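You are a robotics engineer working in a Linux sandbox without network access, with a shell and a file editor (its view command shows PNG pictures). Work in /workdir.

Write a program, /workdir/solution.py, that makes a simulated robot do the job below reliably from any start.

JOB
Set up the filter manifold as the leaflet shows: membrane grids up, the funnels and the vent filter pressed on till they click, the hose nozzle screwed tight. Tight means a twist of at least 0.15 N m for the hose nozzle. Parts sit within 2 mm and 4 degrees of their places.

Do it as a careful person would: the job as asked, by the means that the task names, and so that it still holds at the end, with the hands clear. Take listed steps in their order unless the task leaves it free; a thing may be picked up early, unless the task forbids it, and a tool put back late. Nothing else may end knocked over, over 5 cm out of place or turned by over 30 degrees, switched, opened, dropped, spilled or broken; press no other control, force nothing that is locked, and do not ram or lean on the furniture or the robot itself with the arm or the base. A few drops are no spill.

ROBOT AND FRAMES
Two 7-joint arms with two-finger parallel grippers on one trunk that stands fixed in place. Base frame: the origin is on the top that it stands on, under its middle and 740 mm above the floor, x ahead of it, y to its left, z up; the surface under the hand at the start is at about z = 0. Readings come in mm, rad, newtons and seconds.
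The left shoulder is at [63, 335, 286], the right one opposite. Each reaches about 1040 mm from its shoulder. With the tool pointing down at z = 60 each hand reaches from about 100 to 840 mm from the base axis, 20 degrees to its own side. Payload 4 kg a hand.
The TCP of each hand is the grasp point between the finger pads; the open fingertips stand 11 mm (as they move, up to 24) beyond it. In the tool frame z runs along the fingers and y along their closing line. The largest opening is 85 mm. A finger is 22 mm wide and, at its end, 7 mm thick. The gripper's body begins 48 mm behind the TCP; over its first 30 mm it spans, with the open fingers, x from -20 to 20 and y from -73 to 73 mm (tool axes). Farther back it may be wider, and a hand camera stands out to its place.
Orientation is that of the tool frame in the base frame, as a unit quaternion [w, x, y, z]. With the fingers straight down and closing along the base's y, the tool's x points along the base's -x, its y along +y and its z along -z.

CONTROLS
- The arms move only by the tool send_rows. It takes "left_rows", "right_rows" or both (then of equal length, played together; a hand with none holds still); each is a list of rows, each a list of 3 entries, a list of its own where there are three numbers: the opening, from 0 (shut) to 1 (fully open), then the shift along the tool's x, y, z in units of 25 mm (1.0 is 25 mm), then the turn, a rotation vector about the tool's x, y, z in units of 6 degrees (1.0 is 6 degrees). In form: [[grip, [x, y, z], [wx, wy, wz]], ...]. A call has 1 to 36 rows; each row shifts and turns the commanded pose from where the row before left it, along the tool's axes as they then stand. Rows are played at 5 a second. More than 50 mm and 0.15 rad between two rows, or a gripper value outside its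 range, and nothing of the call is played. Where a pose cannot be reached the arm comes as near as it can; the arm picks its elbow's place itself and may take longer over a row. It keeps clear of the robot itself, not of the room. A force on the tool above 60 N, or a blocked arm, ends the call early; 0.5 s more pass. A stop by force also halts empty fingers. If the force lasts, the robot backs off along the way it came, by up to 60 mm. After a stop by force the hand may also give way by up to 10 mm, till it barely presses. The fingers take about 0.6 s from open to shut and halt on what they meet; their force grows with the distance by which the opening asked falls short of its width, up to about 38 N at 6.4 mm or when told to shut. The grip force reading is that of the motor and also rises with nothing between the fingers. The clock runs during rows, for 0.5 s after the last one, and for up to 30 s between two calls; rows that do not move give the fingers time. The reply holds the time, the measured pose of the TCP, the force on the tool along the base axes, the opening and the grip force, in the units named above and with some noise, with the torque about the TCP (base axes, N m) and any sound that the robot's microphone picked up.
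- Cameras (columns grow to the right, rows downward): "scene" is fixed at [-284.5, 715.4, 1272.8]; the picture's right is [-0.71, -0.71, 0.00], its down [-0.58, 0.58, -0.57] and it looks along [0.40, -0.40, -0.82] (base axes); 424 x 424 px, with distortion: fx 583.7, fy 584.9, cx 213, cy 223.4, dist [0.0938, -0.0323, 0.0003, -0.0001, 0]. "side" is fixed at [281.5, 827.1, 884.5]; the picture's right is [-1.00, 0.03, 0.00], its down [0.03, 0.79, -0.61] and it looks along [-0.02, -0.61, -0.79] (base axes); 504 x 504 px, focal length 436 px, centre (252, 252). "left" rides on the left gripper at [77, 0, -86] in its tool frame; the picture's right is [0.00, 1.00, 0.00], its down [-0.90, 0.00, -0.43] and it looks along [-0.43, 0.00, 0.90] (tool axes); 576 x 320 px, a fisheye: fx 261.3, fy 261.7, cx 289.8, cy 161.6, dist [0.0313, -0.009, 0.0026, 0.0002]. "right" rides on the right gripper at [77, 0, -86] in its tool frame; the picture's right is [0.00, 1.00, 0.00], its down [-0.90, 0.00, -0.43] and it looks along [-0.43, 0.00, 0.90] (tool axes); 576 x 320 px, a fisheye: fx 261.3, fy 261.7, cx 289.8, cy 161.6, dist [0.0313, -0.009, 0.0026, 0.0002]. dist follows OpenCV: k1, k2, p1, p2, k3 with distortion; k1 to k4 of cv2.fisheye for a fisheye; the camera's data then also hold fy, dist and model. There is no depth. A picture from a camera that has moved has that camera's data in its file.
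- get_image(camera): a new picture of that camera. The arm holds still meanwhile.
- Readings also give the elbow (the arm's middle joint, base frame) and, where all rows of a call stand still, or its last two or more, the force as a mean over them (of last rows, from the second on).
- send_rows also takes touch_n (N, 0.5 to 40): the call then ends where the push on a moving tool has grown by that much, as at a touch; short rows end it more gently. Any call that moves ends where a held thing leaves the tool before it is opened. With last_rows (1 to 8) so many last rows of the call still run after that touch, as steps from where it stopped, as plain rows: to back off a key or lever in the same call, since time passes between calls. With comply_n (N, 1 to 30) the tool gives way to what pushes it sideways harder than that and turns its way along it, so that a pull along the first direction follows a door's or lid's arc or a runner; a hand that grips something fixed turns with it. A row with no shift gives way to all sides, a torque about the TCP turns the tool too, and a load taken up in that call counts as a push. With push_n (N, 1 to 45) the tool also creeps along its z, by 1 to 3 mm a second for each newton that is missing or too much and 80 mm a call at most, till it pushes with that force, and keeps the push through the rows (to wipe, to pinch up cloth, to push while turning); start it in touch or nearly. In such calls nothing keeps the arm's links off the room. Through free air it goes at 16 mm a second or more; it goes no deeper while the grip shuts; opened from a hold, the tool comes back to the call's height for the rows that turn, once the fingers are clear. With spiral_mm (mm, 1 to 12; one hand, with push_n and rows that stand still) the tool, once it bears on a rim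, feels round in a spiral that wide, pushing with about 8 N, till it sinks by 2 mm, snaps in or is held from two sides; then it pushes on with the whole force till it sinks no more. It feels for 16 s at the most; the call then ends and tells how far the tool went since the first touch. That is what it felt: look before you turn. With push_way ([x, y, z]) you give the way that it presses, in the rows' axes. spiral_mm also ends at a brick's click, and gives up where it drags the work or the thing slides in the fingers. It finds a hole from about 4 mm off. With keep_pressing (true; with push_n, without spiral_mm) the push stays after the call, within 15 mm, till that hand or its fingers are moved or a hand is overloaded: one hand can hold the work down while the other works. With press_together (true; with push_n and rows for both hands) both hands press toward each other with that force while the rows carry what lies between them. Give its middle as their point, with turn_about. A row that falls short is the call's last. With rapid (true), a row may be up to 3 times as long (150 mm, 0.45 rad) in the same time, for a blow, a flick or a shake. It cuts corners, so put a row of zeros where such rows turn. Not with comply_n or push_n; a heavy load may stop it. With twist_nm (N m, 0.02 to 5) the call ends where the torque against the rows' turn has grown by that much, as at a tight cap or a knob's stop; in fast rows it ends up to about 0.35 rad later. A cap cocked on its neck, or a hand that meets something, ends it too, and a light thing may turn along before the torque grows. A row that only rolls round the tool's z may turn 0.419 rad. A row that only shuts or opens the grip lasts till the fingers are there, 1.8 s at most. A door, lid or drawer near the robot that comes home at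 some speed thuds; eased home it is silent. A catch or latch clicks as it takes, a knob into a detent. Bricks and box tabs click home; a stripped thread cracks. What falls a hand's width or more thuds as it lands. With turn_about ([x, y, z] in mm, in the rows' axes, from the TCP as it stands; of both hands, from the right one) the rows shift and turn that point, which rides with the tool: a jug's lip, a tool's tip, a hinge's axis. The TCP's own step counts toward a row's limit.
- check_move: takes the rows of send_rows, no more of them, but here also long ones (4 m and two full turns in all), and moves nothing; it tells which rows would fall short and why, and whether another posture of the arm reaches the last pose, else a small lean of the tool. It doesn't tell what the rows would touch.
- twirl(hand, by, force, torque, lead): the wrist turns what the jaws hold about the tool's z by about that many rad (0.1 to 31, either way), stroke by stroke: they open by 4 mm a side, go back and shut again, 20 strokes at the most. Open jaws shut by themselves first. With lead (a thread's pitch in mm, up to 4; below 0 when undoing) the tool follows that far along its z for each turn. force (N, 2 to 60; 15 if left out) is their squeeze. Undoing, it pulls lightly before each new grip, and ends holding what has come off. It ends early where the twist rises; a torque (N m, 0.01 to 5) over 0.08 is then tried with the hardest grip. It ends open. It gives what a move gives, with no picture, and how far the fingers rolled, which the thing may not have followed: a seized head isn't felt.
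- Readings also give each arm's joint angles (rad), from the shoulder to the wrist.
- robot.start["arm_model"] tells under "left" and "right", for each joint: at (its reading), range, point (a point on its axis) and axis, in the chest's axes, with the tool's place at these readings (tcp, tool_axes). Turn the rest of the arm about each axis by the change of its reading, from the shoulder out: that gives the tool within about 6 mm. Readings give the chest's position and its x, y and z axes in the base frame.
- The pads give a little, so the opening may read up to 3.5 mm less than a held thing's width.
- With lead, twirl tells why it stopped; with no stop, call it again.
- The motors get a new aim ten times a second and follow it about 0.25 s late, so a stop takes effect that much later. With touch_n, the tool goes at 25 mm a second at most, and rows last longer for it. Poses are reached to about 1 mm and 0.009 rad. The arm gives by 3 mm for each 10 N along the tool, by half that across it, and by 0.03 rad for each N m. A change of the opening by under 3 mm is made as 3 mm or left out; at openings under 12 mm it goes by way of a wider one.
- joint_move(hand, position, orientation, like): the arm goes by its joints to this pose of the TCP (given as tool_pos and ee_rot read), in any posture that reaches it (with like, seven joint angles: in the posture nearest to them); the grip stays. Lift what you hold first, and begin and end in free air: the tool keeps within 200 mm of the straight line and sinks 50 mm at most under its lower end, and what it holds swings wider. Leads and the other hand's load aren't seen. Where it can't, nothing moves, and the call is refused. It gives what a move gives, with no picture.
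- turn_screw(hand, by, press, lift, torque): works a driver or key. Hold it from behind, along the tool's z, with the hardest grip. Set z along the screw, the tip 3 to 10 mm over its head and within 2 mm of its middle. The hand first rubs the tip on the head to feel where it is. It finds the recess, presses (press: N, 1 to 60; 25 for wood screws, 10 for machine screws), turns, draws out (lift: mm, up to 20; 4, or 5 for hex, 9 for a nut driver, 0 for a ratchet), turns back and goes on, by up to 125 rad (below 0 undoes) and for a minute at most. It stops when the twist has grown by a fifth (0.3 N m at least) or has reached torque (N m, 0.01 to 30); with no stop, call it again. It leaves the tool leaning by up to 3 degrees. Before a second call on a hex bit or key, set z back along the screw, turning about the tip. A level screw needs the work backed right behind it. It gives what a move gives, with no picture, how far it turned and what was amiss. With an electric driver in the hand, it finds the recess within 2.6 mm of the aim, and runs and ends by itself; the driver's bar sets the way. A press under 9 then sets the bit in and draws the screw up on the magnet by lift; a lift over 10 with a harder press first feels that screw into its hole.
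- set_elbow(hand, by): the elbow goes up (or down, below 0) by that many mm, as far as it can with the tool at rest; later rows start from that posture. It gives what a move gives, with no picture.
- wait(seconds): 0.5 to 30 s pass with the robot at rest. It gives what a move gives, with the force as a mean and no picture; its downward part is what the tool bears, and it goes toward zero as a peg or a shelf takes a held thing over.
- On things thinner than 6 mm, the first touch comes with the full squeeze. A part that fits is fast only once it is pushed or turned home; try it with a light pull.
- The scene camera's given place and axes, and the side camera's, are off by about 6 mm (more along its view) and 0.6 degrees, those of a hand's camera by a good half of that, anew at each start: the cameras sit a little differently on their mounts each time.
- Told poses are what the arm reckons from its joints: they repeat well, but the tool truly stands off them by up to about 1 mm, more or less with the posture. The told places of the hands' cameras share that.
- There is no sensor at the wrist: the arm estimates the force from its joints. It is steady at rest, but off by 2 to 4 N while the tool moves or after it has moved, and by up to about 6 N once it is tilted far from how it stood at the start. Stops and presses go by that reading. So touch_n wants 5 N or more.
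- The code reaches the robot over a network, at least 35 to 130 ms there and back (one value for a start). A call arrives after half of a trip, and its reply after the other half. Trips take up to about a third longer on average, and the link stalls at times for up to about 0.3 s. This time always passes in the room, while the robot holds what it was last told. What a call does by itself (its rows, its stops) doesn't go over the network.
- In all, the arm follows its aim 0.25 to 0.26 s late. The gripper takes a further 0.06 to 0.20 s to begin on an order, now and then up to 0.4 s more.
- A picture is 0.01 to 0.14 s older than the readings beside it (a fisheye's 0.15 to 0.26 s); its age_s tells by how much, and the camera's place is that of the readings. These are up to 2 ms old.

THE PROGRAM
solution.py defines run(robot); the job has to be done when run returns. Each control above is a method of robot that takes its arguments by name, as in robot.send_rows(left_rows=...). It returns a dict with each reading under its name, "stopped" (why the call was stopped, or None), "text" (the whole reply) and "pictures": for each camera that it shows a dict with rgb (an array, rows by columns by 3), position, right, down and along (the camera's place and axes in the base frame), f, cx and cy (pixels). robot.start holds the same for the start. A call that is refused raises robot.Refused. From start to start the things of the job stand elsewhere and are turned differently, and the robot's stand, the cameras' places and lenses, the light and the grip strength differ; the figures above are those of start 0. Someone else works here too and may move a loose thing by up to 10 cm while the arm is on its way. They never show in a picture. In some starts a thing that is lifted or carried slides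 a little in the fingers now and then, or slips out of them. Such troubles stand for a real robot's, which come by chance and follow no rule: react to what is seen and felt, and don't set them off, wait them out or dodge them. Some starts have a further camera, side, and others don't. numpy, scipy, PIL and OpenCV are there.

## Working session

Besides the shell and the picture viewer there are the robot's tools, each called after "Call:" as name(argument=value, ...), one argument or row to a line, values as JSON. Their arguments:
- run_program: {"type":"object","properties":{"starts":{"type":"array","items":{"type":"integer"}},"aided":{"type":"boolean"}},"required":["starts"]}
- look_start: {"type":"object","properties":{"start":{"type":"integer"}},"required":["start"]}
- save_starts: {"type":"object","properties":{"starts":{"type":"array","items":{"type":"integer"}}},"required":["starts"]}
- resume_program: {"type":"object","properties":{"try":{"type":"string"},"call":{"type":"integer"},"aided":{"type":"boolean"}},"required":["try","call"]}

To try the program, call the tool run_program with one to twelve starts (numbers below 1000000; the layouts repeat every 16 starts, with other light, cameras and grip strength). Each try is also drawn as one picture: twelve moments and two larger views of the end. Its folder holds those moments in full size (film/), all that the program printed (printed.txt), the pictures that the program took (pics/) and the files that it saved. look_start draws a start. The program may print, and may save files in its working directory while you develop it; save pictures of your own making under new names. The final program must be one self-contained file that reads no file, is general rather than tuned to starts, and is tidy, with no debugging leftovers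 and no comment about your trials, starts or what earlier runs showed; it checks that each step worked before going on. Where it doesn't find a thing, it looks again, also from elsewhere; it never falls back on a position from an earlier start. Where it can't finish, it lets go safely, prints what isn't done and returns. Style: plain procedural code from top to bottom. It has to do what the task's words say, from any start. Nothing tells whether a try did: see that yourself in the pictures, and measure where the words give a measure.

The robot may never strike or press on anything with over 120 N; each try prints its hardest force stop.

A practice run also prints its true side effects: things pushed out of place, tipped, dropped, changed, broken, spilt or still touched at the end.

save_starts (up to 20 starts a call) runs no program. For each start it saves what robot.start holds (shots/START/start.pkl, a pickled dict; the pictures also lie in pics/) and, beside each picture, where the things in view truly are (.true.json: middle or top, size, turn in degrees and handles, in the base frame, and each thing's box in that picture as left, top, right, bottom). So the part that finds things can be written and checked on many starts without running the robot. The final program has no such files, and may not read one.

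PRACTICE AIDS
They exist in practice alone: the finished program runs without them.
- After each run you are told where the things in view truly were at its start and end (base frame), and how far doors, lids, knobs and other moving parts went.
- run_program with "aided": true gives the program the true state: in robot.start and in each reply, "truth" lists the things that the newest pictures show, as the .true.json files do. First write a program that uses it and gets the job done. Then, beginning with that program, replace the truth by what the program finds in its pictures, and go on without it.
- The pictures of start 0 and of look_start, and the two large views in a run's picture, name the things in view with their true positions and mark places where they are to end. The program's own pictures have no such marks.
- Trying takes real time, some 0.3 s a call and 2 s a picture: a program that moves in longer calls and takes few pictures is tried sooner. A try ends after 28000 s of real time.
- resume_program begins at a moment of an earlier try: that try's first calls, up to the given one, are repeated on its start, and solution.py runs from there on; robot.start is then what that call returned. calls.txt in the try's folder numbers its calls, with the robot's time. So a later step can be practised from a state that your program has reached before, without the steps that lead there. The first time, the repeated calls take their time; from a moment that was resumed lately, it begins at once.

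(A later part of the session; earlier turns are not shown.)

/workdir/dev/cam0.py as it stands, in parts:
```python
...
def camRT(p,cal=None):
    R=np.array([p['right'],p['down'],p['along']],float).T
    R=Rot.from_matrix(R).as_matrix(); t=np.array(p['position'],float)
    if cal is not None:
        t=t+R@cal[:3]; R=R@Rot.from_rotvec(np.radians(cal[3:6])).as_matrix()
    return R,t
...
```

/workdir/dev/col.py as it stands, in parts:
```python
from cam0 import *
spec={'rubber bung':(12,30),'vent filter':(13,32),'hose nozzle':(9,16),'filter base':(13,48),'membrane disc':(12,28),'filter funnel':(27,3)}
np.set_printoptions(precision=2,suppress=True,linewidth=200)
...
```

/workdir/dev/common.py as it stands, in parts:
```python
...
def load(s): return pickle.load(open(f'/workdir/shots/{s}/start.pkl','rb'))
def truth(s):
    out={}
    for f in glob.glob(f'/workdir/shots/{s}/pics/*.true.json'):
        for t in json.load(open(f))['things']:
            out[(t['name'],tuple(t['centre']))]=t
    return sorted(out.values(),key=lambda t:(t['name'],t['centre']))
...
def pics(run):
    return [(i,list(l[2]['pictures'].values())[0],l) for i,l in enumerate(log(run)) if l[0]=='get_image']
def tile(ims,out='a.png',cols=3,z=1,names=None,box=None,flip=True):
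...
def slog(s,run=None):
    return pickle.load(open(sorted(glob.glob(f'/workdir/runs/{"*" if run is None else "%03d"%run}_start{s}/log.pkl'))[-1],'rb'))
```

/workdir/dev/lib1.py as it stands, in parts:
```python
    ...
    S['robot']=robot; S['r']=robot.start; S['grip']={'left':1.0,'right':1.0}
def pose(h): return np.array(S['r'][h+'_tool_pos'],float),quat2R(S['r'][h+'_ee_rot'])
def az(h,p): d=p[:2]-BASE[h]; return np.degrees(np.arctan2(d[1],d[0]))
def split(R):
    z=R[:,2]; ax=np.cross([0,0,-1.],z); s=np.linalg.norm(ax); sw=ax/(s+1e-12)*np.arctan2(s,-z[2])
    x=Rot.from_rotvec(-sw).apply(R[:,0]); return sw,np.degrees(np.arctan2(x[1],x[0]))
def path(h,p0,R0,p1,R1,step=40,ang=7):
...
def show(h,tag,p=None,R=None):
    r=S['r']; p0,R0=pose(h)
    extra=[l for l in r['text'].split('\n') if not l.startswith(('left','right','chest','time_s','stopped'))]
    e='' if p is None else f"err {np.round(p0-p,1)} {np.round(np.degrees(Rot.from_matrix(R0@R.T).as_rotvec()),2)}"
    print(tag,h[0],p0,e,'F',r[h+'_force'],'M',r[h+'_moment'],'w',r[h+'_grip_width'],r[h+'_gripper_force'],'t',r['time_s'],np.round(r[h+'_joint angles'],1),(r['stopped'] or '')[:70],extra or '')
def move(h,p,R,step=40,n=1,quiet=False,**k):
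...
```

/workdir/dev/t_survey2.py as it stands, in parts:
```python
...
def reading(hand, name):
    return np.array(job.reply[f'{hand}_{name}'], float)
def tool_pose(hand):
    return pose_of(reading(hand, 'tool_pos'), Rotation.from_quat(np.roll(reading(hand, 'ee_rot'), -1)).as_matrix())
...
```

```bash
cd /workdir/dev; cat > a_head.py <<'E'
"""Sets up the filter manifold: hose nozzle, vent filter, bungs, bases, membranes, funnels.

Lengths are in mm and angles in degrees. A tool pose is [x, y, z, yaw, lean, roll]: yaw is the
heading of the hand's camera side, and a positive lean lifts that side. Every part is a body of
revolution, given by its foot (the middle of its underside) and its axis.
"""
from types import SimpleNamespace as Record

import cv2
import numpy as np
from scipy.optimize import least_squares
from scipy.spatial.transform import Rotation

HANDS = ('left', 'right')
OTHER = {'left': 'right', 'right': 'left'}
SIDE = {'left': 1, 'right': -1}
COLUMN = {'left': np.array([60., 330.]), 'right': np.array([60., -330.])}
UP = np.array([0., 0., 1.])
FLIP = np.diag([1., -1., -1.])
TRAVEL_HEIGHT = 300

# outline: the cut through the body as (radius, height); rings: the circles that show as edges;
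# tinted: circles that show its colour.
SHAPES = {
    'cup': Record(
        outline=[(0, 85), (12.6, 85), (12.6, 100.5), (14, 102), (18, 102), (18, 78.5), (0, 78.5)],
        rings=[(18, 102), (12.6, 100.5), (18, 78.5)], colour='grey', tinted=[(15.5, 102)]),
    'stud': Record(
        outline=[(0, 79), (5, 79), (5, 68), (11, 68), (11, 58), (0, 58)],
        rings=[(5, 79), (11, 68)], colour='grey', tinted=[(3, 79), (8, 68)]),
    'socket': Record(
        outline=[(0, 66), (3.7, 66), (3.7, 80), (7.5, 80), (7.5, 62), (0, 62)],
        rings=[(7.5, 80), (3.7, 80)], colour='grey', tinted=[(6, 80)]),
    'hose nozzle': Record(
        outline=[(0, 30), (3.3, 30), (3.3, 42), (5.2, 42), (5.5, 20), (14, 16), (14, 0), (0, 0)],
        rings=[(14, 16), (14, 0), (5.2, 42), (3.3, 42)], colour='yellow', tinted=[(10, 8), (3, 27)]),
    'vent filter': Record(
        outline=[(0, 45), (3.3, 45), (3.3, 29), (19, 27), (19, 17), (3.3, 15), (3.3, 0), (0, 0)],
        rings=[(19, 27), (19, 17), (3.3, 45)], colour='yellow', tinted=[(16, 22)]),
    'bung': Record(
        outline=[(4.5, 0), (4.5, 29), (5.3, 30), (17.5, 30), (17.5, 15), (11.7, 15), (11.7, 0)],
        rings=[(17.5, 30), (5, 30), (17.5, 15), (11.7, 0), (4.5, 0)], colour='red', tinted=[(14, 22), (9, 7)]),
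    'filter base': Record(
        outline=[(0, 43), (21, 43), (21, 46), (24, 46), (24, 32), (4, 32), (4, 0), (0, 0)],
        rings=[(24, 46), (21, 46), (24, 32), (3.2, 43)], colour='white', tinted=[(20, 39), (10, 39)]),
    'membrane': Record(
        outline=[(0, 6), (20, 6), (20, 0), (0, 0)],
        rings=[(20, 6), (20, 0)], colour='white', tinted=[(17, 3), (8, 3)]),
    'funnel': Record(
        outline=[(0, 68), (28.5, 68), (28, 0), (0, 0)],
        rings=[(28.5, 68), (26.7, 68), (28, 0), (28, 6)], colour='blue', tinted=[(28, 3)]),
}

job = Record()


# ---------------------------------------------------------------- geometry

def wrap(angle):
    return (angle + 180) % 360 - 180


def unit(vector):
    return vector / (np.linalg.norm(vector, axis=-1, keepdims=True) + 1e-12)


def heading(angle):
    return np.stack([np.cos(np.radians(angle)), np.sin(np.radians(angle)), 0 * np.asarray(angle)], -1)


def angle_between(a, b):
    return np.degrees(np.arccos(np.clip(a @ b, -1, 1)))


def grid(*ranges):
    return np.stack(np.meshgrid(*ranges, indexing='ij'), -1).reshape(-1, len(ranges)).astype(float)


def frame_of(axis):
    """Axes whose third column is the given one."""
    first = unit(np.cross(np.eye(3)[np.argmin(np.abs(axis))], axis))
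    return np.stack([first, np.cross(axis, first), axis], 1)


def circles(rings, count):
    spokes = heading(np.arange(count) * 360 / count)
    return np.vstack([radius * spokes + height * UP for radius, height in rings])


def axes_of(pose):
    angles = np.asarray(pose, float)[..., 3:] * [1, -1, 1]
    return Rotation.from_euler('ZYX', angles, degrees=True).as_matrix() @ FLIP


def pose_of(place, axes):
    angles = Rotation.from_matrix(axes @ FLIP).as_euler('ZYX', degrees=True) * [1, -1, 1]
    return np.concatenate([place, angles], -1)


def bearing(hand, place):
    offset = np.asarray(place)[..., :2] - COLUMN[hand]
    return np.degrees(np.arctan2(offset[..., 1], offset[..., 0]))


def fingertip(width):
    """How far the fingertips stand beyond the TCP at this opening."""
    return np.sqrt(57.15 ** 2 - (width / 2 - 4.9) ** 2) - 32
E
cat > c_vision.py <<'E'


# ---------------------------------------------------------------- pictures

def eye_of(view, mount=None):
    """The camera's place and axes, corrected by what is known of its mount."""
    mount = job.mount[view.hand] if mount is None else mount
    turn = Rotation.from_rotvec(mount[3:], degrees=True).as_matrix()
    return view.place + view.axes @ mount[:3], view.axes @ turn


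def project(view, points, mount=None):
    place, axes = eye_of(view, mount)
    x, y, z = np.moveaxis((points - place) @ axes, -1, 0)
    radius = np.hypot(x, y) + 1e-9
    angle = np.arctan2(radius, z)
    scale = angle * np.polyval(view.lens, angle * angle) / radius
    return np.stack([x * scale, y * scale], -1) * view.focal + view.centre


def sample(layer, pixels):
    """Values of a picture layer; whatever lies outside takes the value of the border."""
    rows = np.clip(np.rint(pixels[..., 1]), 0, layer.shape[0] - 1).astype(int)
    columns = np.clip(np.rint(pixels[..., 0]), 0, layer.shape[1] - 1).astype(int)
    return layer[rows, columns]


def ramp(value, low, high):
    return np.clip((value - low) / (high - low), 0, 1)


def without(view, bodies, margin):
    """The view with the convex bodies (sets of points) masked out."""
    hidden = np.zeros(view.free.shape, np.uint8)
    for body in bodies:
        hull = cv2.convexHull(np.rint(project(view, body)).astype(np.int32))
        cv2.fillConvexPoly(hidden, hull, 1)
    hidden = cv2.dilate(hidden, np.ones((2 * margin + 1, 2 * margin + 1), np.uint8))
    return Record(**{**vars(view), 'free': view.free & (hidden == 0)})


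def view_of(picture, hand, pose, width):
    """A picture with its camera, its edge directions, its colour cues and the fingers masked out."""
    rgb = picture['rgb'].astype(np.float32)
    blueness = (rgb[..., 2] - rgb[..., 0]) / (rgb[..., 2] + rgb[..., 0] + 10)
    table = (blueness > 0.06) & (blueness < 0.25) & (rgb[..., 1] > 75)
    rgb /= np.median(rgb[table], axis=0) if table.sum() > 5000 else np.float32([115, 140, 160])
    rgb = cv2.GaussianBlur(rgb, (0, 0), 0.5)
    dx, dy = (cv2.Sobel(rgb, -1, *order, scale=1 / 8) for order in ((1, 0), (0, 1)))
    xx, yy, xy = (cv2.GaussianBlur(product.sum(2), (0, 0), 0.7) for product in (dx * dx, dy * dy, dx * dy))
    directions = np.stack([xx - yy, 2 * xy], -1) / (xx + yy + 0.05 ** 2)[..., None]
    red, green, blue = np.moveaxis(rgb + 0.05, -1, 0)
    grey = ramp(red / blue, 1.05, 1.2) * ramp(red / blue, 1.9, 1.6)
    cues = {'red': ramp(red / green, 1.7, 2.0),
            'yellow': ramp(green / blue, 1.5, 2.0) * ramp(red / green, 1.9, 1.7),
            'blue': ramp(blue / red, 1.2, 1.6) * ramp(blue, 0.2, 0.3),
            'white': grey * ramp(green, 0.7, 1.1),
            'grey': np.maximum(grey, ramp(green, 1.2, 1.4))}
    rows, columns = np.indices(red.shape)
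    free = np.hypot(columns - picture['cx'], rows - picture['cy']) < 275
    free[:3] = free[-3:] = False
    axes = Rotation.from_matrix(np.array([picture[name] for name in ('right', 'down', 'along')]).T)
    view = Record(hand=hand, pose=pose, rgb=rgb, directions=directions, cues=cues, free=free,
                  place=np.array(picture['position'], float), axes=axes.as_matrix(),
                  lens=np.append(np.array(picture['dist'])[::-1], 1),
                  focal=np.array([picture['f'], picture['fy']]), centre=np.array([picture['cx'], picture['cy']]))
    half, tip = width / 2, fingertip(width)
    pad = np.vstack([grid([-11.5, 11.5], [half, half + 8], [tip]),
                     grid([-11.5, 11.5], [half, half + 17], [tip - 20, tip - 38])])
    links = np.vstack([grid([-19, 19], [half + 5, half + 38], [tip - 40]), grid([-19, 19], [8, 75], [-60])])
    bodies = [body * [1, side, 1] for body in (pad, links) for side in (1, -1)]
    bodies.append(grid([-20, 20], [-40, 0, 40], [-48, -70]))
    return without(view, [pose[:3] + body @ axes_of(pose).T for body in bodies], 2)


def look(hand):
    picture = job.robot.get_image(camera=hand)['pictures'][hand]
    return view_of(picture, hand, tool_pose(hand), float(reading(hand, 'grip_width')))


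# ---------------------------------------------------------------- fitting shapes to pictures

def edges_of(view, kind, foot, axis):
    """Points on the edges of a body that face the camera, from its foot, and their normals in the picture."""
    shape, frame = SHAPES[kind], frame_of(axis)
    eye = (eye_of(view)[0] - foot) @ frame
    points, tangents = [], []
    for radius, height in shape.rings:
        spokes = heading(np.linspace(0, 360, int(8 + 1.8 * radius), endpoint=False))
        points.append(radius * spokes + height * UP)
        tangents.append(np.cross(UP, spokes))
    for (r0, z0), (r1, z1) in zip(shape.outline, np.roll(shape.outline, -1, axis=0)):
        if z0 - z1 > 5 and min(r0, r1) > 0:
            cosine = (r0 - (r1 - r0) / (z1 - z0) * (z0 - eye[2])) / (np.hypot(eye[0], eye[1]) + 1e-6)
            for side in (1, -1) if abs(cosine) < 0.8 else ():
                spoke = heading(np.degrees(np.arctan2(eye[1], eye[0]) + side * np.arccos(cosine)))
                start, end = r0 * spoke + z0 * UP, r1 * spoke + z1 * UP
                points.append(np.linspace(start, end, 2 + int((z0 - z1) / 4))[1:-1])
                tangents.append(np.tile(unit(end - start), (len(points[-1]), 1)))
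    points, tangents = np.vstack(points), np.vstack(tangents)
    solid = np.zeros((500, 200), np.uint8)
    cv2.fillPoly(solid, [np.rint(4 * (np.array(shape.outline) + [0, 2])).astype(np.int32)], 1)
    solid = cv2.erode(solid, np.ones((3, 3), np.uint8))
    rays = points[:, None] + unit(eye - points)[:, None] * np.arange(1.5, 80, 0.8)[:, None]
    seen = ~sample(solid, 4 * np.stack([np.hypot(rays[..., 0], rays[..., 1]), rays[..., 2] + 2], -1)).any(1)
    points, tangents = points[seen] @ frame.T, tangents[seen] @ frame.T
    along = unit(project(view, foot + points + 0.1 * tangents) - project(view, foot + points))
    return points, along[:, ::-1] * [1, -1]


def match(views, kind, feet, axis):
    """How well the body's edges and colour show in the views, for each of these nearby feet (0 to 1)."""
    shape = SHAPES[kind]
    tinted = circles(shape.tinted, 12) @ frame_of(axis).T
    edge = edge_count = colour = colour_count = least = 0
    for view in views:
        points, normals = edges_of(view, kind, feet.mean(0), axis)
        pixels = project(view, feet[:, None] + points)
        free = sample(view.free, pixels)
        wanted = np.stack([normals[:, 0] ** 2 - normals[:, 1] ** 2, 2 * normals[:, 0] * normals[:, 1]], -1)
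        edge = edge + ((sample(view.directions, pixels) * wanted).sum(2) * free).sum(1)
        edge_count = edge_count + free.sum(1)
        least += 0.5 * len(points)
        pixels = project(view, feet[:, None] + tinted)
        free = sample(view.free, pixels)
        colour = colour + (sample(view.cues[shape.colour], pixels) * free).sum(1)
        colour_count = colour_count + free.sum(1)
    enough = {'blue': 0.15, 'grey': 0.3}.get(shape.colour, 0.9)
    return edge / np.maximum(edge_count, least) * ramp(colour / np.maximum(colour_count, 1), 0, enough)


def refine(views, kind, foot, axis, shifts, turns=()):
    """Moves the body onto the nearest edges. Shifts and turns are the ways it may move, each as
    long as its likely size. Gives the foot, the axis and the share of its edges that were met."""
    ways = np.array([[*way, 0, 0, 0] for way in shifts] + [[0, 0, 0, *np.radians(way)] for way in turns])
    middle = np.mean([height for _, height in SHAPES[kind].rings])
    moved, share = np.zeros(len(ways)), 0
    for reach in (2.5, 2, 1.5, 1, 0.8):
        slopes, misses, weights = [], [], []
        for view in views:
            points, normals = edges_of(view, kind, foot, axis)
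            pixels = project(view, foot + points)
            free = sample(view.free, pixels)
            if not free.any():
                continue
            points, normals, pixels = points[free], normals[free], pixels[free]
            steps = np.arange(-45, 46) / 10
            lines = (pixels[:, None] + normals[:, None] * steps[:, None]).astype(np.float32)
            values = cv2.remap(view.rgb, lines[..., 0], lines[..., 1], cv2.INTER_CUBIC)
            contrast = np.linalg.norm(values[:, 10:] - values[:, :-10], axis=2)
            peaks = contrast[:, 1:-1] * (contrast[:, 1:-1] >= np.maximum(contrast[:, :-2], contrast[:, 2:]))
            best = (peaks * np.exp(-0.5 * (steps[6:-6] / reach) ** 2)).argmax(1)
            miss, strength = steps[6:-6][best], peaks[np.arange(len(best)), best]
            motions = ways[:, None, :3] + np.cross(ways[:, None, 3:], points - middle * axis)
            slopes.append(((project(view, foot + points + 0.01 * motions) - pixels) * normals).sum(2).T / 0.01)
            misses.append(miss)
            weights.append(ramp(strength, 0.03, 0.12) / (1 + (miss / (0.6 * reach)) ** 2) ** 2)
        if not slopes:
            break
        slopes, misses, weights = np.vstack(slopes), np.concatenate(misses), np.concatenate(weights)
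        step = np.linalg.solve(slopes.T @ (slopes * weights[:, None]) + np.eye(len(ways)),
                               slopes.T @ (weights * misses) - moved)
        moved += step
        turned = Rotation.from_rotvec(step @ ways[:, 3:]).apply(axis)
        foot, axis = foot + step @ ways[:, :3] + middle * (axis - turned), turned
        share = weights.sum() / max(len(weights), 15)
    return foot, axis, share
E
cat > vt.py <<'E'
import sys,types,time
from common import *
M=types.ModuleType('m')
for f in ('a_head','b_motion','c_vision','d_find','e_plan','f_job'):
    if os.path.exists(f'/workdir/dev/{f}.py'): exec(compile(open(f'/workdir/dev/{f}.py').read(),f,'exec'),M.__dict__)
globals().update({k:v for k,v in M.__dict__.items() if not k.startswith('__')})
np.set_printoptions(precision=2,suppress=True,linewidth=200)
job.mount={h:np.zeros(6) for h in HANDS}
NAME={'rubber bung':'bung','membrane disc':'membrane','filter funnel':'funnel','filter base':'filter base','vent filter':'vent filter','hose nozzle':'hose nozzle'}
def mkview(L,i):
    l=L[i]; h=l[1]['camera']; r=next(x[2] for x in L[i::-1] if h+'_tool_pos' in x[2])
    v=view_of(l[2]['pictures'][h],h,pose_of(np.array(r[h+'_tool_pos'],float),Rotation.from_quat(np.roll(r[h+'_ee_rot'],-1)).as_matrix()),r[h+'_grip_width'])
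    v.truth=l[2].get('truth'); v.raw=l[2]['pictures'][h]['rgb']; v.i=i; return v
def views_of(L): return [mkview(L,i) for i,l in enumerate(L) if l[0]=='get_image']
def draw(v,items,z=3,half=None,mask=True):
    im=v.raw.astype(np.float32)
    if mask: im=im*np.where(v.free,1,.7)[...,None]+np.where(v.free,0,40)[...,None]*[1,0,1]
    im=np.ascontiguousarray(cv2.resize(im,None,fx=z,fy=z,interpolation=cv2.INTER_CUBIC).clip(0,255).astype(np.uint8))
    for k,f,a in items:
        p,n=edges_of(v,k,f,a); uv=(project(v,f+p)+.5)*z-.5
        for q in uv: cv2.circle(im,tuple(int(c) for c in np.rint(q)),1,(0,255,0),-1)
    if half:
        c=np.rint(uv.mean(0)).astype(int) if len(items)==1 else np.rint((project(v,items[0][1])+.5)*z).astype(int); im=np.pad(im,((half,half),(half,half),(0,0))); c=np.clip(c,0,[576*z,320*z]); im=im[c[1]:c[1]+2*half,c[0]:c[0]+2*half]
    return im
E
python - <<'E'
import sys; sys.path.insert(0,'/workdir/dev')
from vt import *
V=views_of(slog(29,10)); v=V[2]; w=V[-1]
job.mount={h:np.zeros(6) for h in HANDS}
ims=[draw(v,[],1),draw(w,[],1)]+[np.stack([v.cues[c]]*3,-1)*255 for c in ('white','grey')]+[np.stack([x.cues['red'],x.cues['yellow'],x.cues['blue']],-1)*255 for x in (v,V[4])]+[V[4].raw,np.dstack([V[4].directions*127+127,V[4].free*127])]
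p=pickle.load(open('/workdir/runs/007_start8/bung_held.pkl','rb')); r=p[2]; h='left'
job.mount['left']=np.array([2.81,-3.02,-7.48,-.08,-.18,-.16])
u=view_of(p[0],h,pose_of(np.array(r[h+'_tool_pos'],float),Rotation.from_quat(np.roll(r[h+'_ee_rot'],-1)).as_matrix()),r[h+'_grip_width']); u.raw=p[0]['rgb']
tile(ims+[draw(u,[],1)])
E
```

```text
(no output)
```

View /workdir/v/a.png

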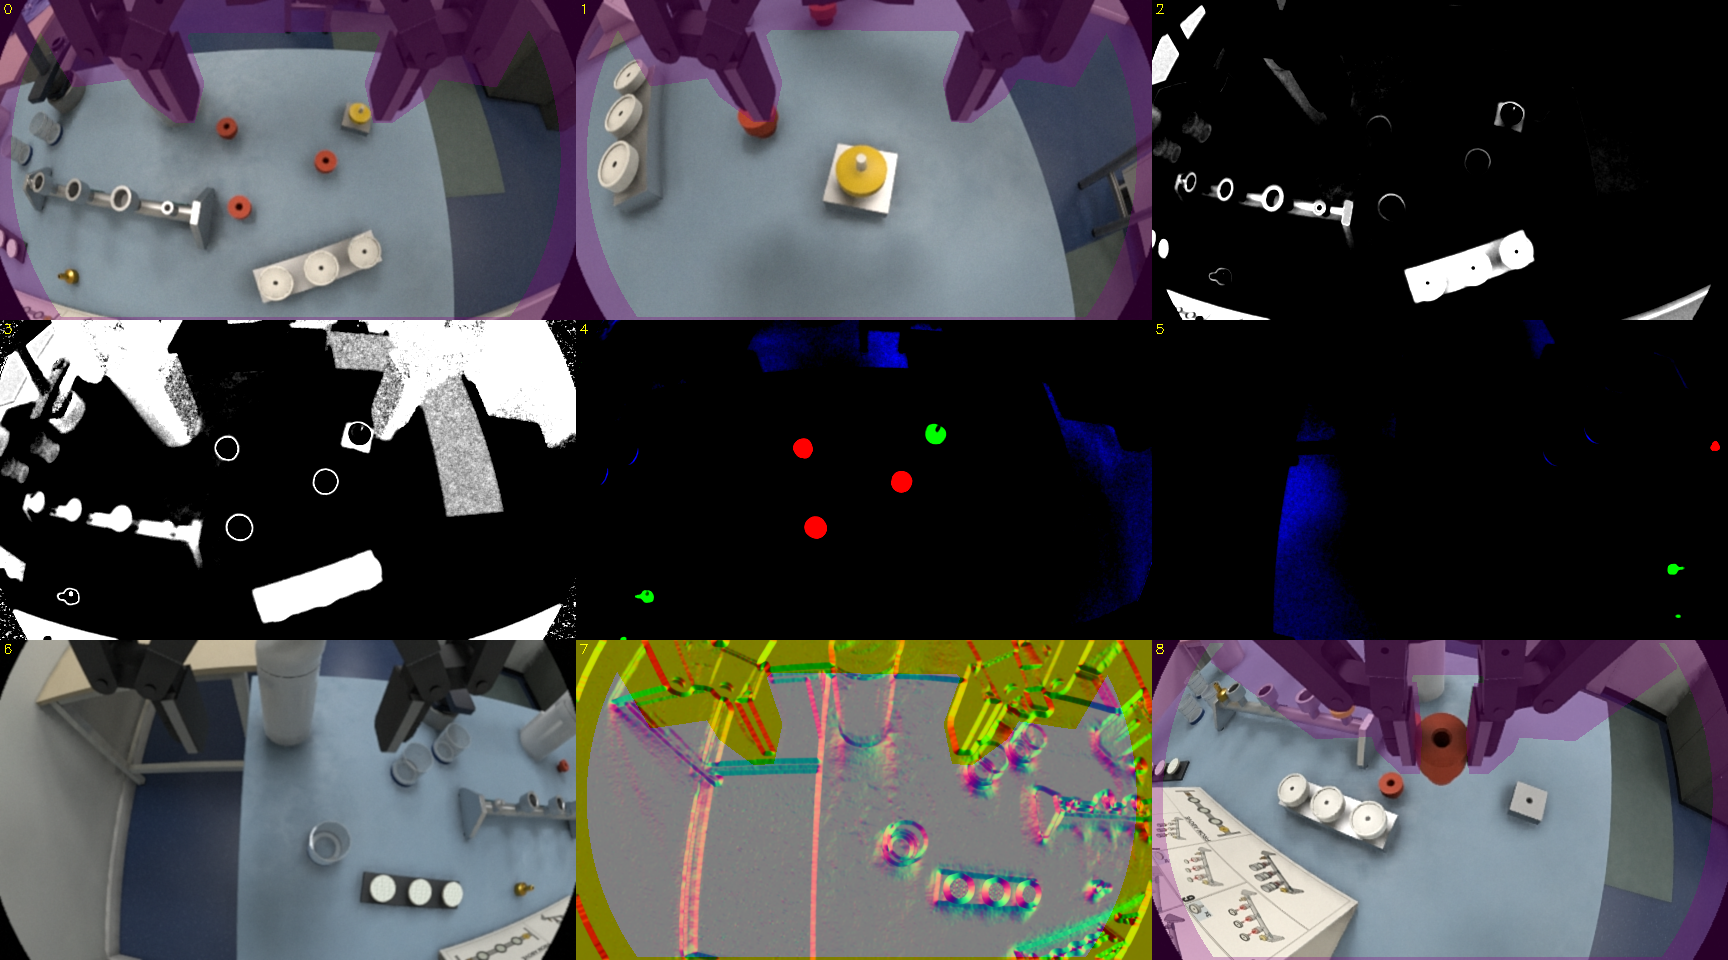

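```bash
cd /workdir/dev; python - <<'E'
s=open('c_vision.py').read()
s=s.replace("grid([-19, 19], [half + 5, half + 38], [tip - 40]), grid([-19, 19], [8, 75], [-60])","grid([-19, 17], [half + 5, half + 34], [tip - 40]), grid([-19, 17], [8, half + 34], [-50])")
s=s.replace("""    grey = ramp(red / blue, 1.05, 1.2) * ramp(red / blue, 1.9, 1.6)
""","""    pale = ramp(red / blue, 1.9, 1.6)
""")
s=s.replace("""            'blue': ramp(blue / red, 1.2, 1.6) * ramp(blue, 0.2, 0.3),
            'white': grey * ramp(green, 0.7, 1.1),
            'grey': np.maximum(grey, ramp(green, 1.2, 1.4))}""","""            'white': pale * ramp(red / blue, 1.1, 1.2) * ramp(green, 0.7, 1.1),
            'grey': pale * ramp(red / blue, 1.02, 1.12)}""")
s=s.replace("""    enough = {'blue': 0.15, 'grey': 0.3}.get(shape.colour, 0.9)
""","""    enough = 0.5 if shape.colour == 'grey' else 0.9
""")
open('c_vision.py','w').write(s)
s=open('a_head.py').read()
s=s.replace("colour='blue', tinted=[(28, 3)]","colour='grey', tinted=[(23, 20), (23, 45)]")
open('a_head.py','w').write(s)
E
cat > d_find.py <<'E'


# ---------------------------------------------------------------- finding things

def middle_of(kind):
    return np.mean([height for _, height in SHAPES[kind].tinted])


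def nearest_views(views, place, count):
    """The nearest views in which neither the fingers nor an arm's column hide this place."""
    usable = []
    for view in views:
        ray = np.linspace(place, view.place, 20)
        hidden = any((np.linalg.norm(ray[:, :2] - column, axis=1) < 50).any() for column in COLUMN.values())
        if not hidden and sample(view.free, project(view, place + circles([(15, 0)], 6))).sum() >= 5:
            usable.append(view)
    return sorted(usable, key=lambda view: np.linalg.norm(view.place - place))[:count]


def coloured_patches(views, kind, height):
    """Middles of the 30 mm squares of the table over which the colour of this kind shows."""
    xs, ys = np.arange(-57, 600, 6), np.arange(-837, 840, 6)
    places = grid(xs, ys, [height])
    total = weight = 0
    for view in views:
        pixels = project(view, places)
        counts = sample(view.free, pixels) / np.linalg.norm(places - view.place, axis=1) ** 2
        total, weight = total + counts * sample(view.cues[SHAPES[kind].colour], pixels), weight + counts
    level = cv2.blur((total / (weight + 1e-9)).reshape(len(xs), len(ys)), (3, 3))
    level = level.reshape(-1, 5, len(ys) // 5, 5).max(axis=(1, 3))
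    return grid(xs[2::5], ys[2::5], [height])[level.ravel() > 0.45]


def best_near(views, kind, foot, axis, reach, step):
    """The best matching foot within a level square round the given one, and its score."""
    offsets = np.arange(-reach, reach + 0.01, step)
    feet = foot + grid(offsets, offsets, [0])
    scores = match(views, kind, feet, axis)
    return scores.max(), feet[scores.argmax()]


def find_all(views, kind, rests, patches, view_count):
    """Things of this kind over the patches, the clearest first. A rest is an axis and a foot height."""
    found = []
    for patch in patches:
        near = nearest_views(views, patch, view_count)
        for axis, height in rests if near else ():
            foot = np.append((patch - middle_of(kind) * axis)[:2], height)
            score, foot = best_near(near, kind, foot, axis, 15, 2)
            found.append(Record(kind=kind, foot=foot, axis=axis, score=score))
    kept = []
    for thing in sorted(found, key=lambda thing: -thing.score):
        if thing.score > 0.15 and all(np.linalg.norm(centre_of(thing) - centre_of(other)) > 25 for other in kept):
            kept.append(thing)
    return kept


def centre_of(thing):
    return thing.foot + middle_of(thing.kind) * thing.axis


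def port_place(offset, manifold=None):
    """Where a port stands on the table, by its distance from the manifold's middle toward the vent."""
    x, y, angle = job.manifold if manifold is None else manifold
    return np.array([x, y, 0]) + np.multiply.outer(offset, heading(angle))


def find_manifold(views):
    """The manifold's x, y and heading, from three cups in a row 100 mm apart; None if there are none."""
    cups = find_all(views, 'cup', [(UP, 0)], coloured_patches(views, 'cup', 102), 1)[:12]
    best, manifold = 0.9, None
    for first in cups:
        for last in cups:
            span, middle = last.foot - first.foot, (last.foot + first.foot) / 2
            if abs(np.linalg.norm(span) - 200) < 14 and span[1] > 0:
                score = first.score + last.score + max(
                    cup.score * (np.linalg.norm(cup.foot - middle) < 10) for cup in cups)
                if score > best:
                    best, manifold = score, np.append(middle[:2], np.degrees(np.arctan2(span[1], span[0])))
    return manifold


def calibrate(hand, views):
    """Fits the camera's mount and the manifold to the cups in the views; says whether they agree."""
    for reach in (14, 5, 3):
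        sightings = []
        for view in views:
            for offset in (-100, 0, 100):
                top = port_place(offset) + 102 * UP
                if nearest_views([view], top, 1) and angle_between(unit(view.place - top), UP) < 52:
                    _, foot = best_near([view], 'cup', port_place(offset), UP, reach, 1)
                    foot, _, share = refine([view], 'cup', foot, UP, np.diag([5, 5, reach / 2]))
                    if share > 0.5:
                        sightings.append((view, offset, project(view, foot + 102 * UP)))
        if len(sightings) < 7:
            return False

        def misses(values):
            errors = [(project(view, port_place(offset, values[6:]) + 102 * UP, values[:6]) - pixel)
                      * np.linalg.norm(view.place - port_place(offset) - 102 * UP) / view.focal
                      for view, offset, pixel in sightings]
            return np.concatenate([*errors, values[:6] / [16, 16, 16, 1, 1, 1]])

        fit = least_squares(misses, np.concatenate([job.mount[hand], job.manifold]), loss='soft_l1', f_scale=0.7)
        job.mount[hand], job.manifold = fit.x[:6], fit.x[6:]
    job.dbg = (len(sightings), np.abs(fit.fun[:-6]).mean(), np.abs(fit.fun[:-6]).max())
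    return np.median(np.abs(fit.fun[:-6])) < 0.7


def leaflet_frame(leaflet):
    """The middle of the leaflet's front edge, and its axes: backward, along that edge, up."""
    return np.append(leaflet[:2], 0), np.stack([heading(leaflet[2]), heading(leaflet[2] + 90), UP], 1)


def find_leaflet(views):
    """The x and y of the middle of the leaflet's front edge, and the heading of its slope."""
    paper = grid([8, 30, 60], np.linspace(-200, 200, 7), [0])
    paper[:, 2] = 1.38 * paper[:, 0]
    beside = np.vstack([grid([-10], np.linspace(-200, 200, 7), [0]), grid([0], [-225, 225], [0])])
    places = grid(np.arange(330, 560, 8), np.arange(-480, 481, 16), [0])
    best, leaflet = -np.inf, None
    for angle in range(-24, 25, 3):
        points = places[:, None] + np.vstack([paper, beside]) @ leaflet_frame([0, 0, angle])[1].T
        total = count = 0
        for view in views:
            pixels = project(view, points)
            free = sample(view.free, pixels)
            total, count = total + free * (sample(view.cues['white'], pixels) - 0.4), count + free
        level = total / np.maximum(count, 1)
        scores = level[:, :len(paper)].sum(1) - 2 * level[:, len(paper):].sum(1)
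        if scores.max() > best:
            best, leaflet = scores.max(), np.append(places[scores.argmax(), :2], angle)
    return leaflet
E
cat > t1.py <<'E'
from vt import *
STAND={'hose nozzle':0,'vent filter':5,'bung':0,'filter base':5,'membrane':22,'funnel':0}
CAL={}
for s in map(int,sys.argv[1:]):
    job.mount={h:np.zeros(6) for h in HANDS}
    t=time.time()
    V=views_of(slog(s,9 if s<24 else 10)); T=truth(s%16); S=V[:6]
    m=[t for t in T if 'manif' in t['name']][0]; tm=np.array([*m['centre'][:2],m['yaw']+180])
    job.manifold=find_manifold(S)
    if job.manifold is None: print(s,'NO MANIFOLD'); job.manifold=tm
    print(s,'man',job.manifold-tm,round(time.time()-t,1),end=' ')
    for h in HANDS:
        W=[v for v in V[6:] if v.hand==h][:4]+[v for v in S if v.hand==h]
        ok=calibrate(h,W); print('|',int(ok),job.mount[h],job.manifold-tm,np.array(job.dbg),end='')
    CAL[s]=dict(job.mount),job.manifold
    print()
pickle.dump(CAL,open('cal.pkl','wb'))
E
python t1.py $(seq 16 31)
```

```text
16 man [7.   0.   0.14] 2.0 | 1 [-0.72  3.52  3.25 -0.46  0.22  0.23] [ 0.44 -0.65  0.16] [12.    0.09  0.22]| 1 [-1.66 -0.55  2.39  0.24  0.11  0.13] [0.27 0.52 0.3 ] [11.    0.1   0.24]
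17 man [-1.    1.   -1.73] 1.8 | 1 [ 1.31  0.48 -1.6  -0.24  0.14 -0.12] [-0.37 -0.16 -0.43] [11.    0.15  0.38]| 1 [ 0.82 -4.01 -6.38  0.04 -0.36  0.18] [ 0.72  0.17 -0.53] [14.    0.12  0.35]
18 man [-5.    6.   -0.43] 1.8 | 1 [ 4.72 -2.33 -4.17 -0.11  0.07 -0.03] [-1.33 -0.57 -0.17] [12.    0.11  0.23]| 0 [0. 0. 0. 0. 0. 0.] [-1.33 -0.57 -0.17] [12.    0.11  0.23]
19 man [-3.   -1.    0.69] 1.6 | 1 [-0.26 -1.35  4.91  0.05 -0.19  0.24] [-1.15  0.55 -0.38] [8.   0.11 0.44]| 1 [ 0.76 -1.73  4.49 -0.25  0.02 -0.05] [ 0.25 -0.56 -0.11] [14.    0.14  0.4 ]
20 man [ 2.   -1.    1.24] 1.7 | 1 [ 0.87  1.86 -1.74  0.04  0.13  0.17] [ 0.97 -1.33  0.28] [7.   0.06 0.2 ]| 1 [-1.38  0.56 -5.22 -0.23 -0.28 -0.09] [-0.41  0.54  0.36] [12.    0.09  0.19]
21 man [1.   3.   0.04] 2.0 | 1 [-1.01  0.66 -6.44 -0.06  0.12 -0.29] [-0.47  1.05  0.37] [11.    0.12  0.57]| 1 [-0.03  0.92  0.76  0.12 -0.02 -0.02] [-0.24  0.17  0.2 ] [7.   0.07 0.25]
22 man [ 3.    3.   -0.05] 2.0 | 1 [ 1.56  1.62  1.08 -0.15 -0.01 -0.03] [0.6  1.71 0.09] [13.    0.11  0.34]| 1 [ 4.91 -1.85  3.72 -0.08  0.52 -0.16] [ 0.52 -0.27  0.16] [9.   0.08 0.23]
23 man [1.   3.   0.23] 1.9 | 1 [ 1.4   0.56 -4.99 -0.18  0.3  -0.03] [ 0.34 -0.61 -0.02] [15.    0.09  0.22]| 0 [ 1.49 -0.05  0.99 -0.01  0.08 -0.  ] [-0.03 -0.08  0.11] [15.    0.09  0.22]
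24 man [-6.    1.   -0.71] 2.0 | 1 [-0.16 -1.97  3.28  0.09  0.05  0.04] [-1.23  0.95 -0.5 ] [13.    0.17  0.79]| 1 [-0.73 -0.16 -5.96 -0.21  0.07  0.2 ] [ 0.23  1.62 -0.21] [9.   0.17 0.9 ]
25 man [-1.    1.    0.29] 1.9 | 1 [ 0.62  3.59  6.47 -0.13  0.08  0.24] [ 0.58 -1.01  0.39] [9.   0.06 0.2 ]| 1 [-1.61  3.25  2.61  0.59  0.43  0.21] [ 0.51 -0.91  0.3 ] [13.    0.18  0.51]
26 man [-1.    1.    0.34] 1.6 | 1 [-0.53 -2.08 -0.18 -0.13 -0.01  0.08] [ 0.62 -0.61  0.24] [13.    0.13  0.43]| 1 [ 4.25  0.25  0.37  0.03 -0.23  0.18] [-0.49 -0.15  0.46] [13.    0.13  0.58]
27 man [-3.    5.    1.44] 1.7 | 1 [ 3.6  -1.17 -1.56  0.3   0.37 -0.08] [-1.95  1.17  0.  ] [11.    0.15  0.4 ]| 1 [ 1.72 -1.21  2.47 -0.1  -0.17  0.11] [0.12 0.51 0.05] [12.    0.07  0.19]
28 man [ 0.    1.   -0.14] 1.7 | 1 [-1.78 -1.57  1.4  -0.12 -0.15  0.2 ] [-0.73 -0.66  0.04] [10.    0.12  0.24]| 1 [-0.95  2.32 -3.28  0.19  0.28  0.09] [-0.43  0.23  0.01] [14.    0.1   0.38]
29 man [1.   2.   0.43] 1.8 | 1 [-1.19  1.79  0.   -0.27  0.3   0.06] [0.47 0.36 0.42] [12.    0.15  0.4 ]| 1 [ 2.92 -1.61 -3.33  0.2   0.2   0.11] [-0.77 -1.25  0.49] [9.   0.06 0.15]
30 man [ 2.   -1.    0.54] 1.6 | 1 [-3.44  0.66  6.49 -0.22 -0.13  0.02] [ 0.44 -0.69  0.37] [12.    0.11  0.27]| 1 [1.35 3.31 5.61 0.03 0.03 0.09] [-0.61 -0.19  0.41] [9.   0.1  0.21]
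31 man [0.   0.   0.28] 1.8 | 1 [-2.   -3.48  1.03 -0.71  0.43 -0.18] [-0.47 -1.17  0.35] [13.    0.21  0.57]| 1 [-0.76  2.02 -5.84 -0.31  0.08  0.1 ] [-0.13  0.67  0.18] [10.    0.17  0.44]
```

```bash
cd /workdir/dev; cat > t2.py <<'E'
from vt import *
CAL=pickle.load(open('cal.pkl','rb'))
ims=[];names=[]
for s in (18,23):
    job.mount,job.manifold=CAL[s]
    V=views_of(slog(s,9)); 
    for view in [v for v in V[6:] if v.hand=='right'][:4]+V[4:6]:
        for offset in (-100,0,100):
            top = port_place(offset) + 102 * UP
            if nearest_views([view], top, 1) and angle_between(unit(view.place - top), UP) < 52:
                sc, foot = best_near([view], 'cup', port_place(offset), UP, 14, 1)
                foot, _, share = refine([view], 'cup', foot, UP, np.diag([5, 5, 7]))
                ims.append(draw(view,[('cup',foot,UP)],3,120)); names.append(f'{s} {sc:.2f} {share:.2f} z{foot[2]:.1f}')
tile(ims,cols=7,names=names)
E
python t2.py
```

```text
(no output)
```

View /workdir/v/a.png

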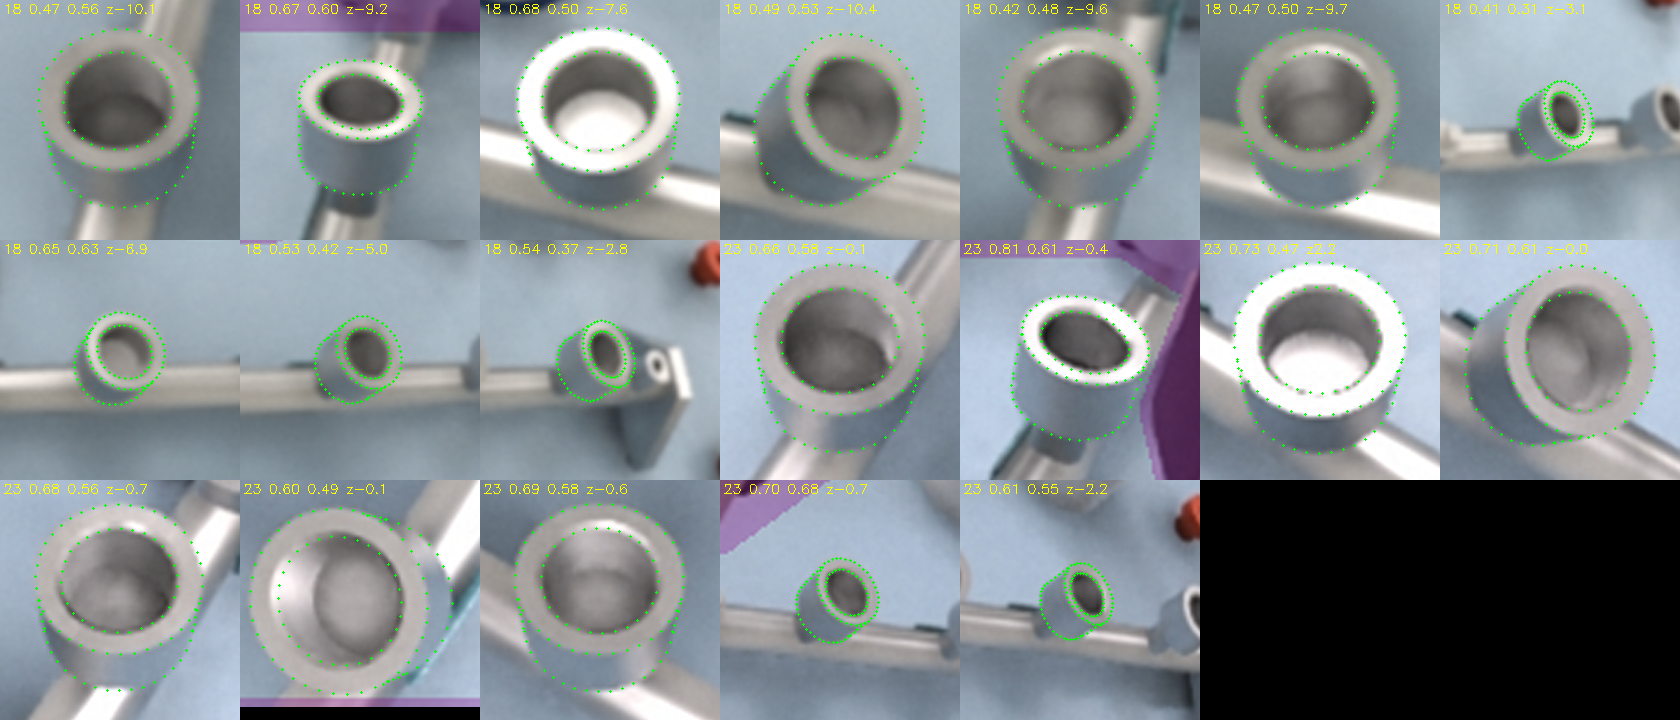

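```bash
cd /workdir/dev; python - <<'E'
s=open('c_vision.py').read()
s=s.replace("""            weights.append(ramp(strength, 0.03, 0.12) / (1 + (miss / (0.6 * reach)) ** 2) ** 2)
""","""            clear.append(ramp(strength, 0.03, 0.1))
""")
s=s.replace("slopes, misses, weights = [], [], []","slopes, misses, clear = [], [], []")
s=s.replace("""        slopes, misses, weights = np.vstack(slopes), np.concatenate(misses), np.concatenate(weights)
""","""        slopes, misses, clear = np.vstack(slopes), np.concatenate(misses), np.concatenate(clear)
        weights = clear / (1 + (misses / (0.6 * reach)) ** 2) ** 2
""")
s=s.replace("share = weights.sum() / max(len(weights), 15)","share = clear @ ramp(np.abs(misses), 1.4, 0.6) / max(len(clear), 15)")
open('c_vision.py','w').write(s)
s=open('d_find.py').read()
s=s.replace("if share > 0.5:","if share > 0.45:").replace("len(sightings) < 7","len(sightings) < 6")
open('d_find.py','w').write(s)
E
python t1.py $(seq 16 31) | cut -c1-230 | grep -c '| 0'
cat > t3.py <<'E'
from vt import *
import collections
CAL=pickle.load(open('cal.pkl','rb'))
STAND={'hose nozzle':0,'vent filter':5,'bung':0,'filter base':5,'membrane':22,'funnel':0}
OBS=[]
for s in range(16,32):
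    job.mount,job.manifold=CAL[s]
    for v in views_of(slog(s,9 if s<24 else 10))[6:]:
        items=[(NAME[t['name']],np.array([*t['centre'][:2],STAND[NAME[t['name']]]])) for t in v.truth if t['name'] in NAME and t['tilt']==0]
        items+=[(k,port_place(o)) for k,o in (('cup',0),('cup',100),('cup',-100),('stud',-165),('socket',165))]
        for k,f in items:
            c=f+middle_of(k)*UP
            if np.linalg.norm(c-v.place)<250 and nearest_views([v],c,1) and angle_between(unit(v.place-c),UP)<55: OBS.append((s,v,k,f))
def measure(v,P,T):
    px=project(v,P); al=unit(project(v,P+.1*T)-px); n=al[:,::-1]*[1,-1]
    steps=np.arange(-25,26)/10; ln=(px[:,None]+n[:,None]*steps[:,None]).astype(np.float32)
    val=cv2.remap(v.rgb,ln[...,0],ln[...,1],cv2.INTER_CUBIC); c=np.linalg.norm(val[:,10:]-val[:,:-10],axis=2)
    b=c.argmax(1); ok=(b>0)&(b<c.shape[1]-1)&(c.max(1)>.05)&sample(v.free,px)
    return px,n,steps[5:-5][b],ok
for it in range(int(sys.argv[1])):
    acc=collections.defaultdict(list); E=collections.defaultdict(list)
    for s,v,k,f in OBS:
        job.mount=CAL[s][0]
        sc,g=best_near([v],k,f,UP,3,1); g,_,sh=refine([v],k,g,UP,np.diag([3,3,.01]))
        E[k].append([*(g-f)[:2],sc,sh,refine([v],k,g,UP,np.diag([3,3,3]))[0][2]-f[2]])
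        P,_=edges_of(v,k,g,UP)
        for i,(r,z) in enumerate(SHAPES[k].rings):
            Q=P[(abs(np.hypot(P[:,0],P[:,1])-r)<1e-6)&(abs(P[:,2]-z)<1e-6)]
            if len(Q)<3: continue
            rad=unit(Q*[1,1,0]); px,n,m,ok=measure(v,g+Q,np.cross(UP,rad))
            J=np.stack([((project(v,g+Q+.01*d)-px)*n).sum(1)/.01 for d in (rad,UP)],1)
            acc[k,i].append(np.c_[J,m,ok])
    for (k,i),a in sorted(acc.items()):
        a=np.vstack(a); fr=a[:,3].mean(); a=a[a[:,3]>0]; d=np.zeros(2)
        for _ in range(5):
            w=1/(1+((a[:,2]-a[:,:2]@d)/.5)**2)**2; d=np.linalg.solve(a[:,:2].T@(a[:,:2]*w[:,None])+np.eye(2)*3,a[:,:2].T@(w*a[:,2]))
        print(k,SHAPES[k].rings[i],'->',np.array(SHAPES[k].rings[i])+d,len(a),round(fr,2),round(w.mean(),2))
    for k,e in E.items(): e=np.array(e); print(k,len(e),'xy sd',e[:,:2].std(0),'max',abs(e[:,:2]).max(),'score',np.percentile(e[:,2],[0,10,50]),'share',np.percentile(e[:,3],[0,10,50]),'dz',np.percentile(e[:,4],[10,50,90]))
E
python t3.py 1
```

```text
0
bung (17.5, 30) -> [17.44 29.81] 951 0.94 0.73
bung (5, 30) -> [ 5.17 29.05] 425 0.96 0.63
bung (17.5, 15) -> [17.16 15.37] 446 0.93 0.63
bung (11.7, 0) -> [11.2   0.49] 106 1.0 0.52
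bung (4.5, 0) -> [4.76 0.04] 6 0.67 0.27
cup (18, 102) -> [ 18.04 101.95] 9112 0.95 0.7
cup (12.6, 100.5) -> [ 12.61 100.24] 6771 0.94 0.41
cup (18, 78.5) -> [17.83 78.59] 3898 0.86 0.59
filter base (24, 46) -> [23.81 45.93] 2736 0.92 0.56
filter base (21, 46) -> [20.99 45.49] 1866 0.71 0.55
filter base (24, 32) -> [23.88 32.05] 1182 0.9 0.65
filter base (3.2, 43) -> [ 3.16 43.47] 754 1.0 0.72
funnel (28.5, 68) -> [28.53 67.82] 941 0.53 0.52
funnel (26.7, 68) -> [26.63 67.81] 1102 0.66 0.48
funnel (28, 0) -> [27.5  -0.46] 601 0.77 0.51
funnel (28, 6) -> [27.38  5.65] 510 0.66 0.25
hose nozzle (14, 16) -> [13.97 15.76] 783 0.96 0.69
hose nozzle (14, 0) -> [13.93 -0.06] 367 0.83 0.65
hose nozzle (5.2, 42) -> [ 5.03 41.75] 186 0.39 0.65
hose nozzle (3.3, 42) -> [ 3.2  42.17] 362 0.99 0.7
membrane (20, 6) -> [20.14  5.89] 2094 0.95 0.75
membrane (20, 0) -> [19.85 -0.08] 810 0.81 0.62
socket (7.5, 80) -> [ 7.46 79.71] 470 0.62 0.34
socket (3.7, 80) -> [ 3.88 80.31] 433 0.86 0.43
stud (5, 79) -> [ 4.95 79.1 ] 1447 0.94 0.59
stud (11, 68) -> [11.12 67.94] 2144 0.95 0.69
vent filter (19, 27) -> [19.04 27.1 ] 576 0.92 0.66
vent filter (19, 17) -> [18.94 16.97] 266 0.9 0.69
vent filter (3.3, 45) -> [ 3.27 44.36] 185 0.95 0.75
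cup 240 xy sd [0.74 0.79] max 2.463267545214876 score [0.48 0.64 0.74] share [0.69 0.78 0.87] dz [-0.87 -0.3   0.41]
stud 91 xy sd [0.76 0.87] max 2.415044971512941 score [0.39 0.55 0.69] share [0.58 0.83 0.91] dz [-0.22  0.35  1.24]
membrane 50 xy sd [0.68 0.51] max 1.342893800772174 score [0.94 0.95 0.96] share [0.91 0.94 0.97] dz [-0.1   0.42  0.96]
funnel 30 xy sd [0.92 0.64] max 3.026374048570517 score [0.5  0.54 0.68] share [0.48 0.58 0.75] dz [-1.63 -0.92 -0.42]
hose nozzle 28 xy sd [0.5  0.52] max 1.2843550525898593 score [0.72 0.75 0.77] share [0.87 0.9  0.92] dz [-0.82 -0.42  0.17]
bung 26 xy sd [0.91 1.  ] max 2.058027387169261 score [0.81 0.82 0.87] share [0.87 0.91 0.96] dz [-2.01 -1.36 -0.69]
vent filter 15 xy sd [0.9 0.9] max 1.927889404628914 score [0.78 0.8  0.84] share [0.97 0.97 0.98] dz [-0.78 -0.3   0.05]
filter base 58 xy sd [0.89 0.73] max 1.8387639691671893 score [0.73 0.78 0.81] share [0.81 0.85 0.92] dz [-1.75 -1.   -0.35]
socket 36 xy sd [1.68 1.72] max 4.122651178264192 score [0.47 0.61 0.71] share [0.35 0.54 0.61] dz [-0.62 -0.01  0.22]
```

```bash
cd /workdir/dev; cat > t4.py <<'E'
exec(open('t3.py').read().split('for it in range')[0])
O=[o for o in OBS if o[2]=='socket']
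for z in range(78,92,2):
    SHAPES['socket'].outline=[(0,66),(3.7,66),(3.7,z),(7.5,z),(7.5,62),(0,62)]; SHAPES['socket'].rings=[(7.5,z),(3.7,z)]; SHAPES['socket'].tinted=[(6,z)]
    E=[]
    for s,v,k,f in O:
        job.mount=CAL[s][0]
        sc,g=best_near([v],k,f,UP,6,1); g,_,sh=refine([v],k,g,UP,np.diag([3,3,.01])); E.append([(g-f)@unit((v.place-f)*[1,1,0]),sc,sh,(g-f)@heading(CAL[s][1][2])])
    print(z,np.median(E,0),np.std(E,0))
z=84
SHAPES['socket'].outline=[(0,66),(3.7,66),(3.7,z),(7.5,z),(7.5,62),(0,62)]; SHAPES['socket'].rings=[(7.5,z),(3.7,z)]; SHAPES['socket'].tinted=[(6,z)]
ims=[]
for s,v,k,f in O[::3]:
    job.mount=CAL[s][0]; sc,g=best_near([v],k,f,UP,6,1); g,_,sh=refine([v],k,g,UP,np.diag([3,3,.01])); ims.append(draw(v,[(k,g,UP)],6,130))
tile(ims,cols=6)
E
python t4.py
```

```text
78 [ 1.24  0.7   0.61 -1.35] [1.26 0.06 0.07 1.33]
80 [ 2.69  0.71  0.62 -2.29] [1.39 0.06 0.07 1.72]
82 [ 3.95  0.7   0.61 -3.27] [1.9  0.07 0.07 2.18]
84 [ 5.23  0.7   0.6  -3.69] [2.27 0.09 0.07 2.87]
86 [ 5.83  0.68  0.57 -4.66] [2.23 0.1  0.09 3.  ]
88 [ 6.8   0.63  0.58 -5.01] [2.39 0.14 0.08 3.28]
90 [ 6.81  0.62  0.57 -5.4 ] [2.24 0.18 0.1  3.18]
```

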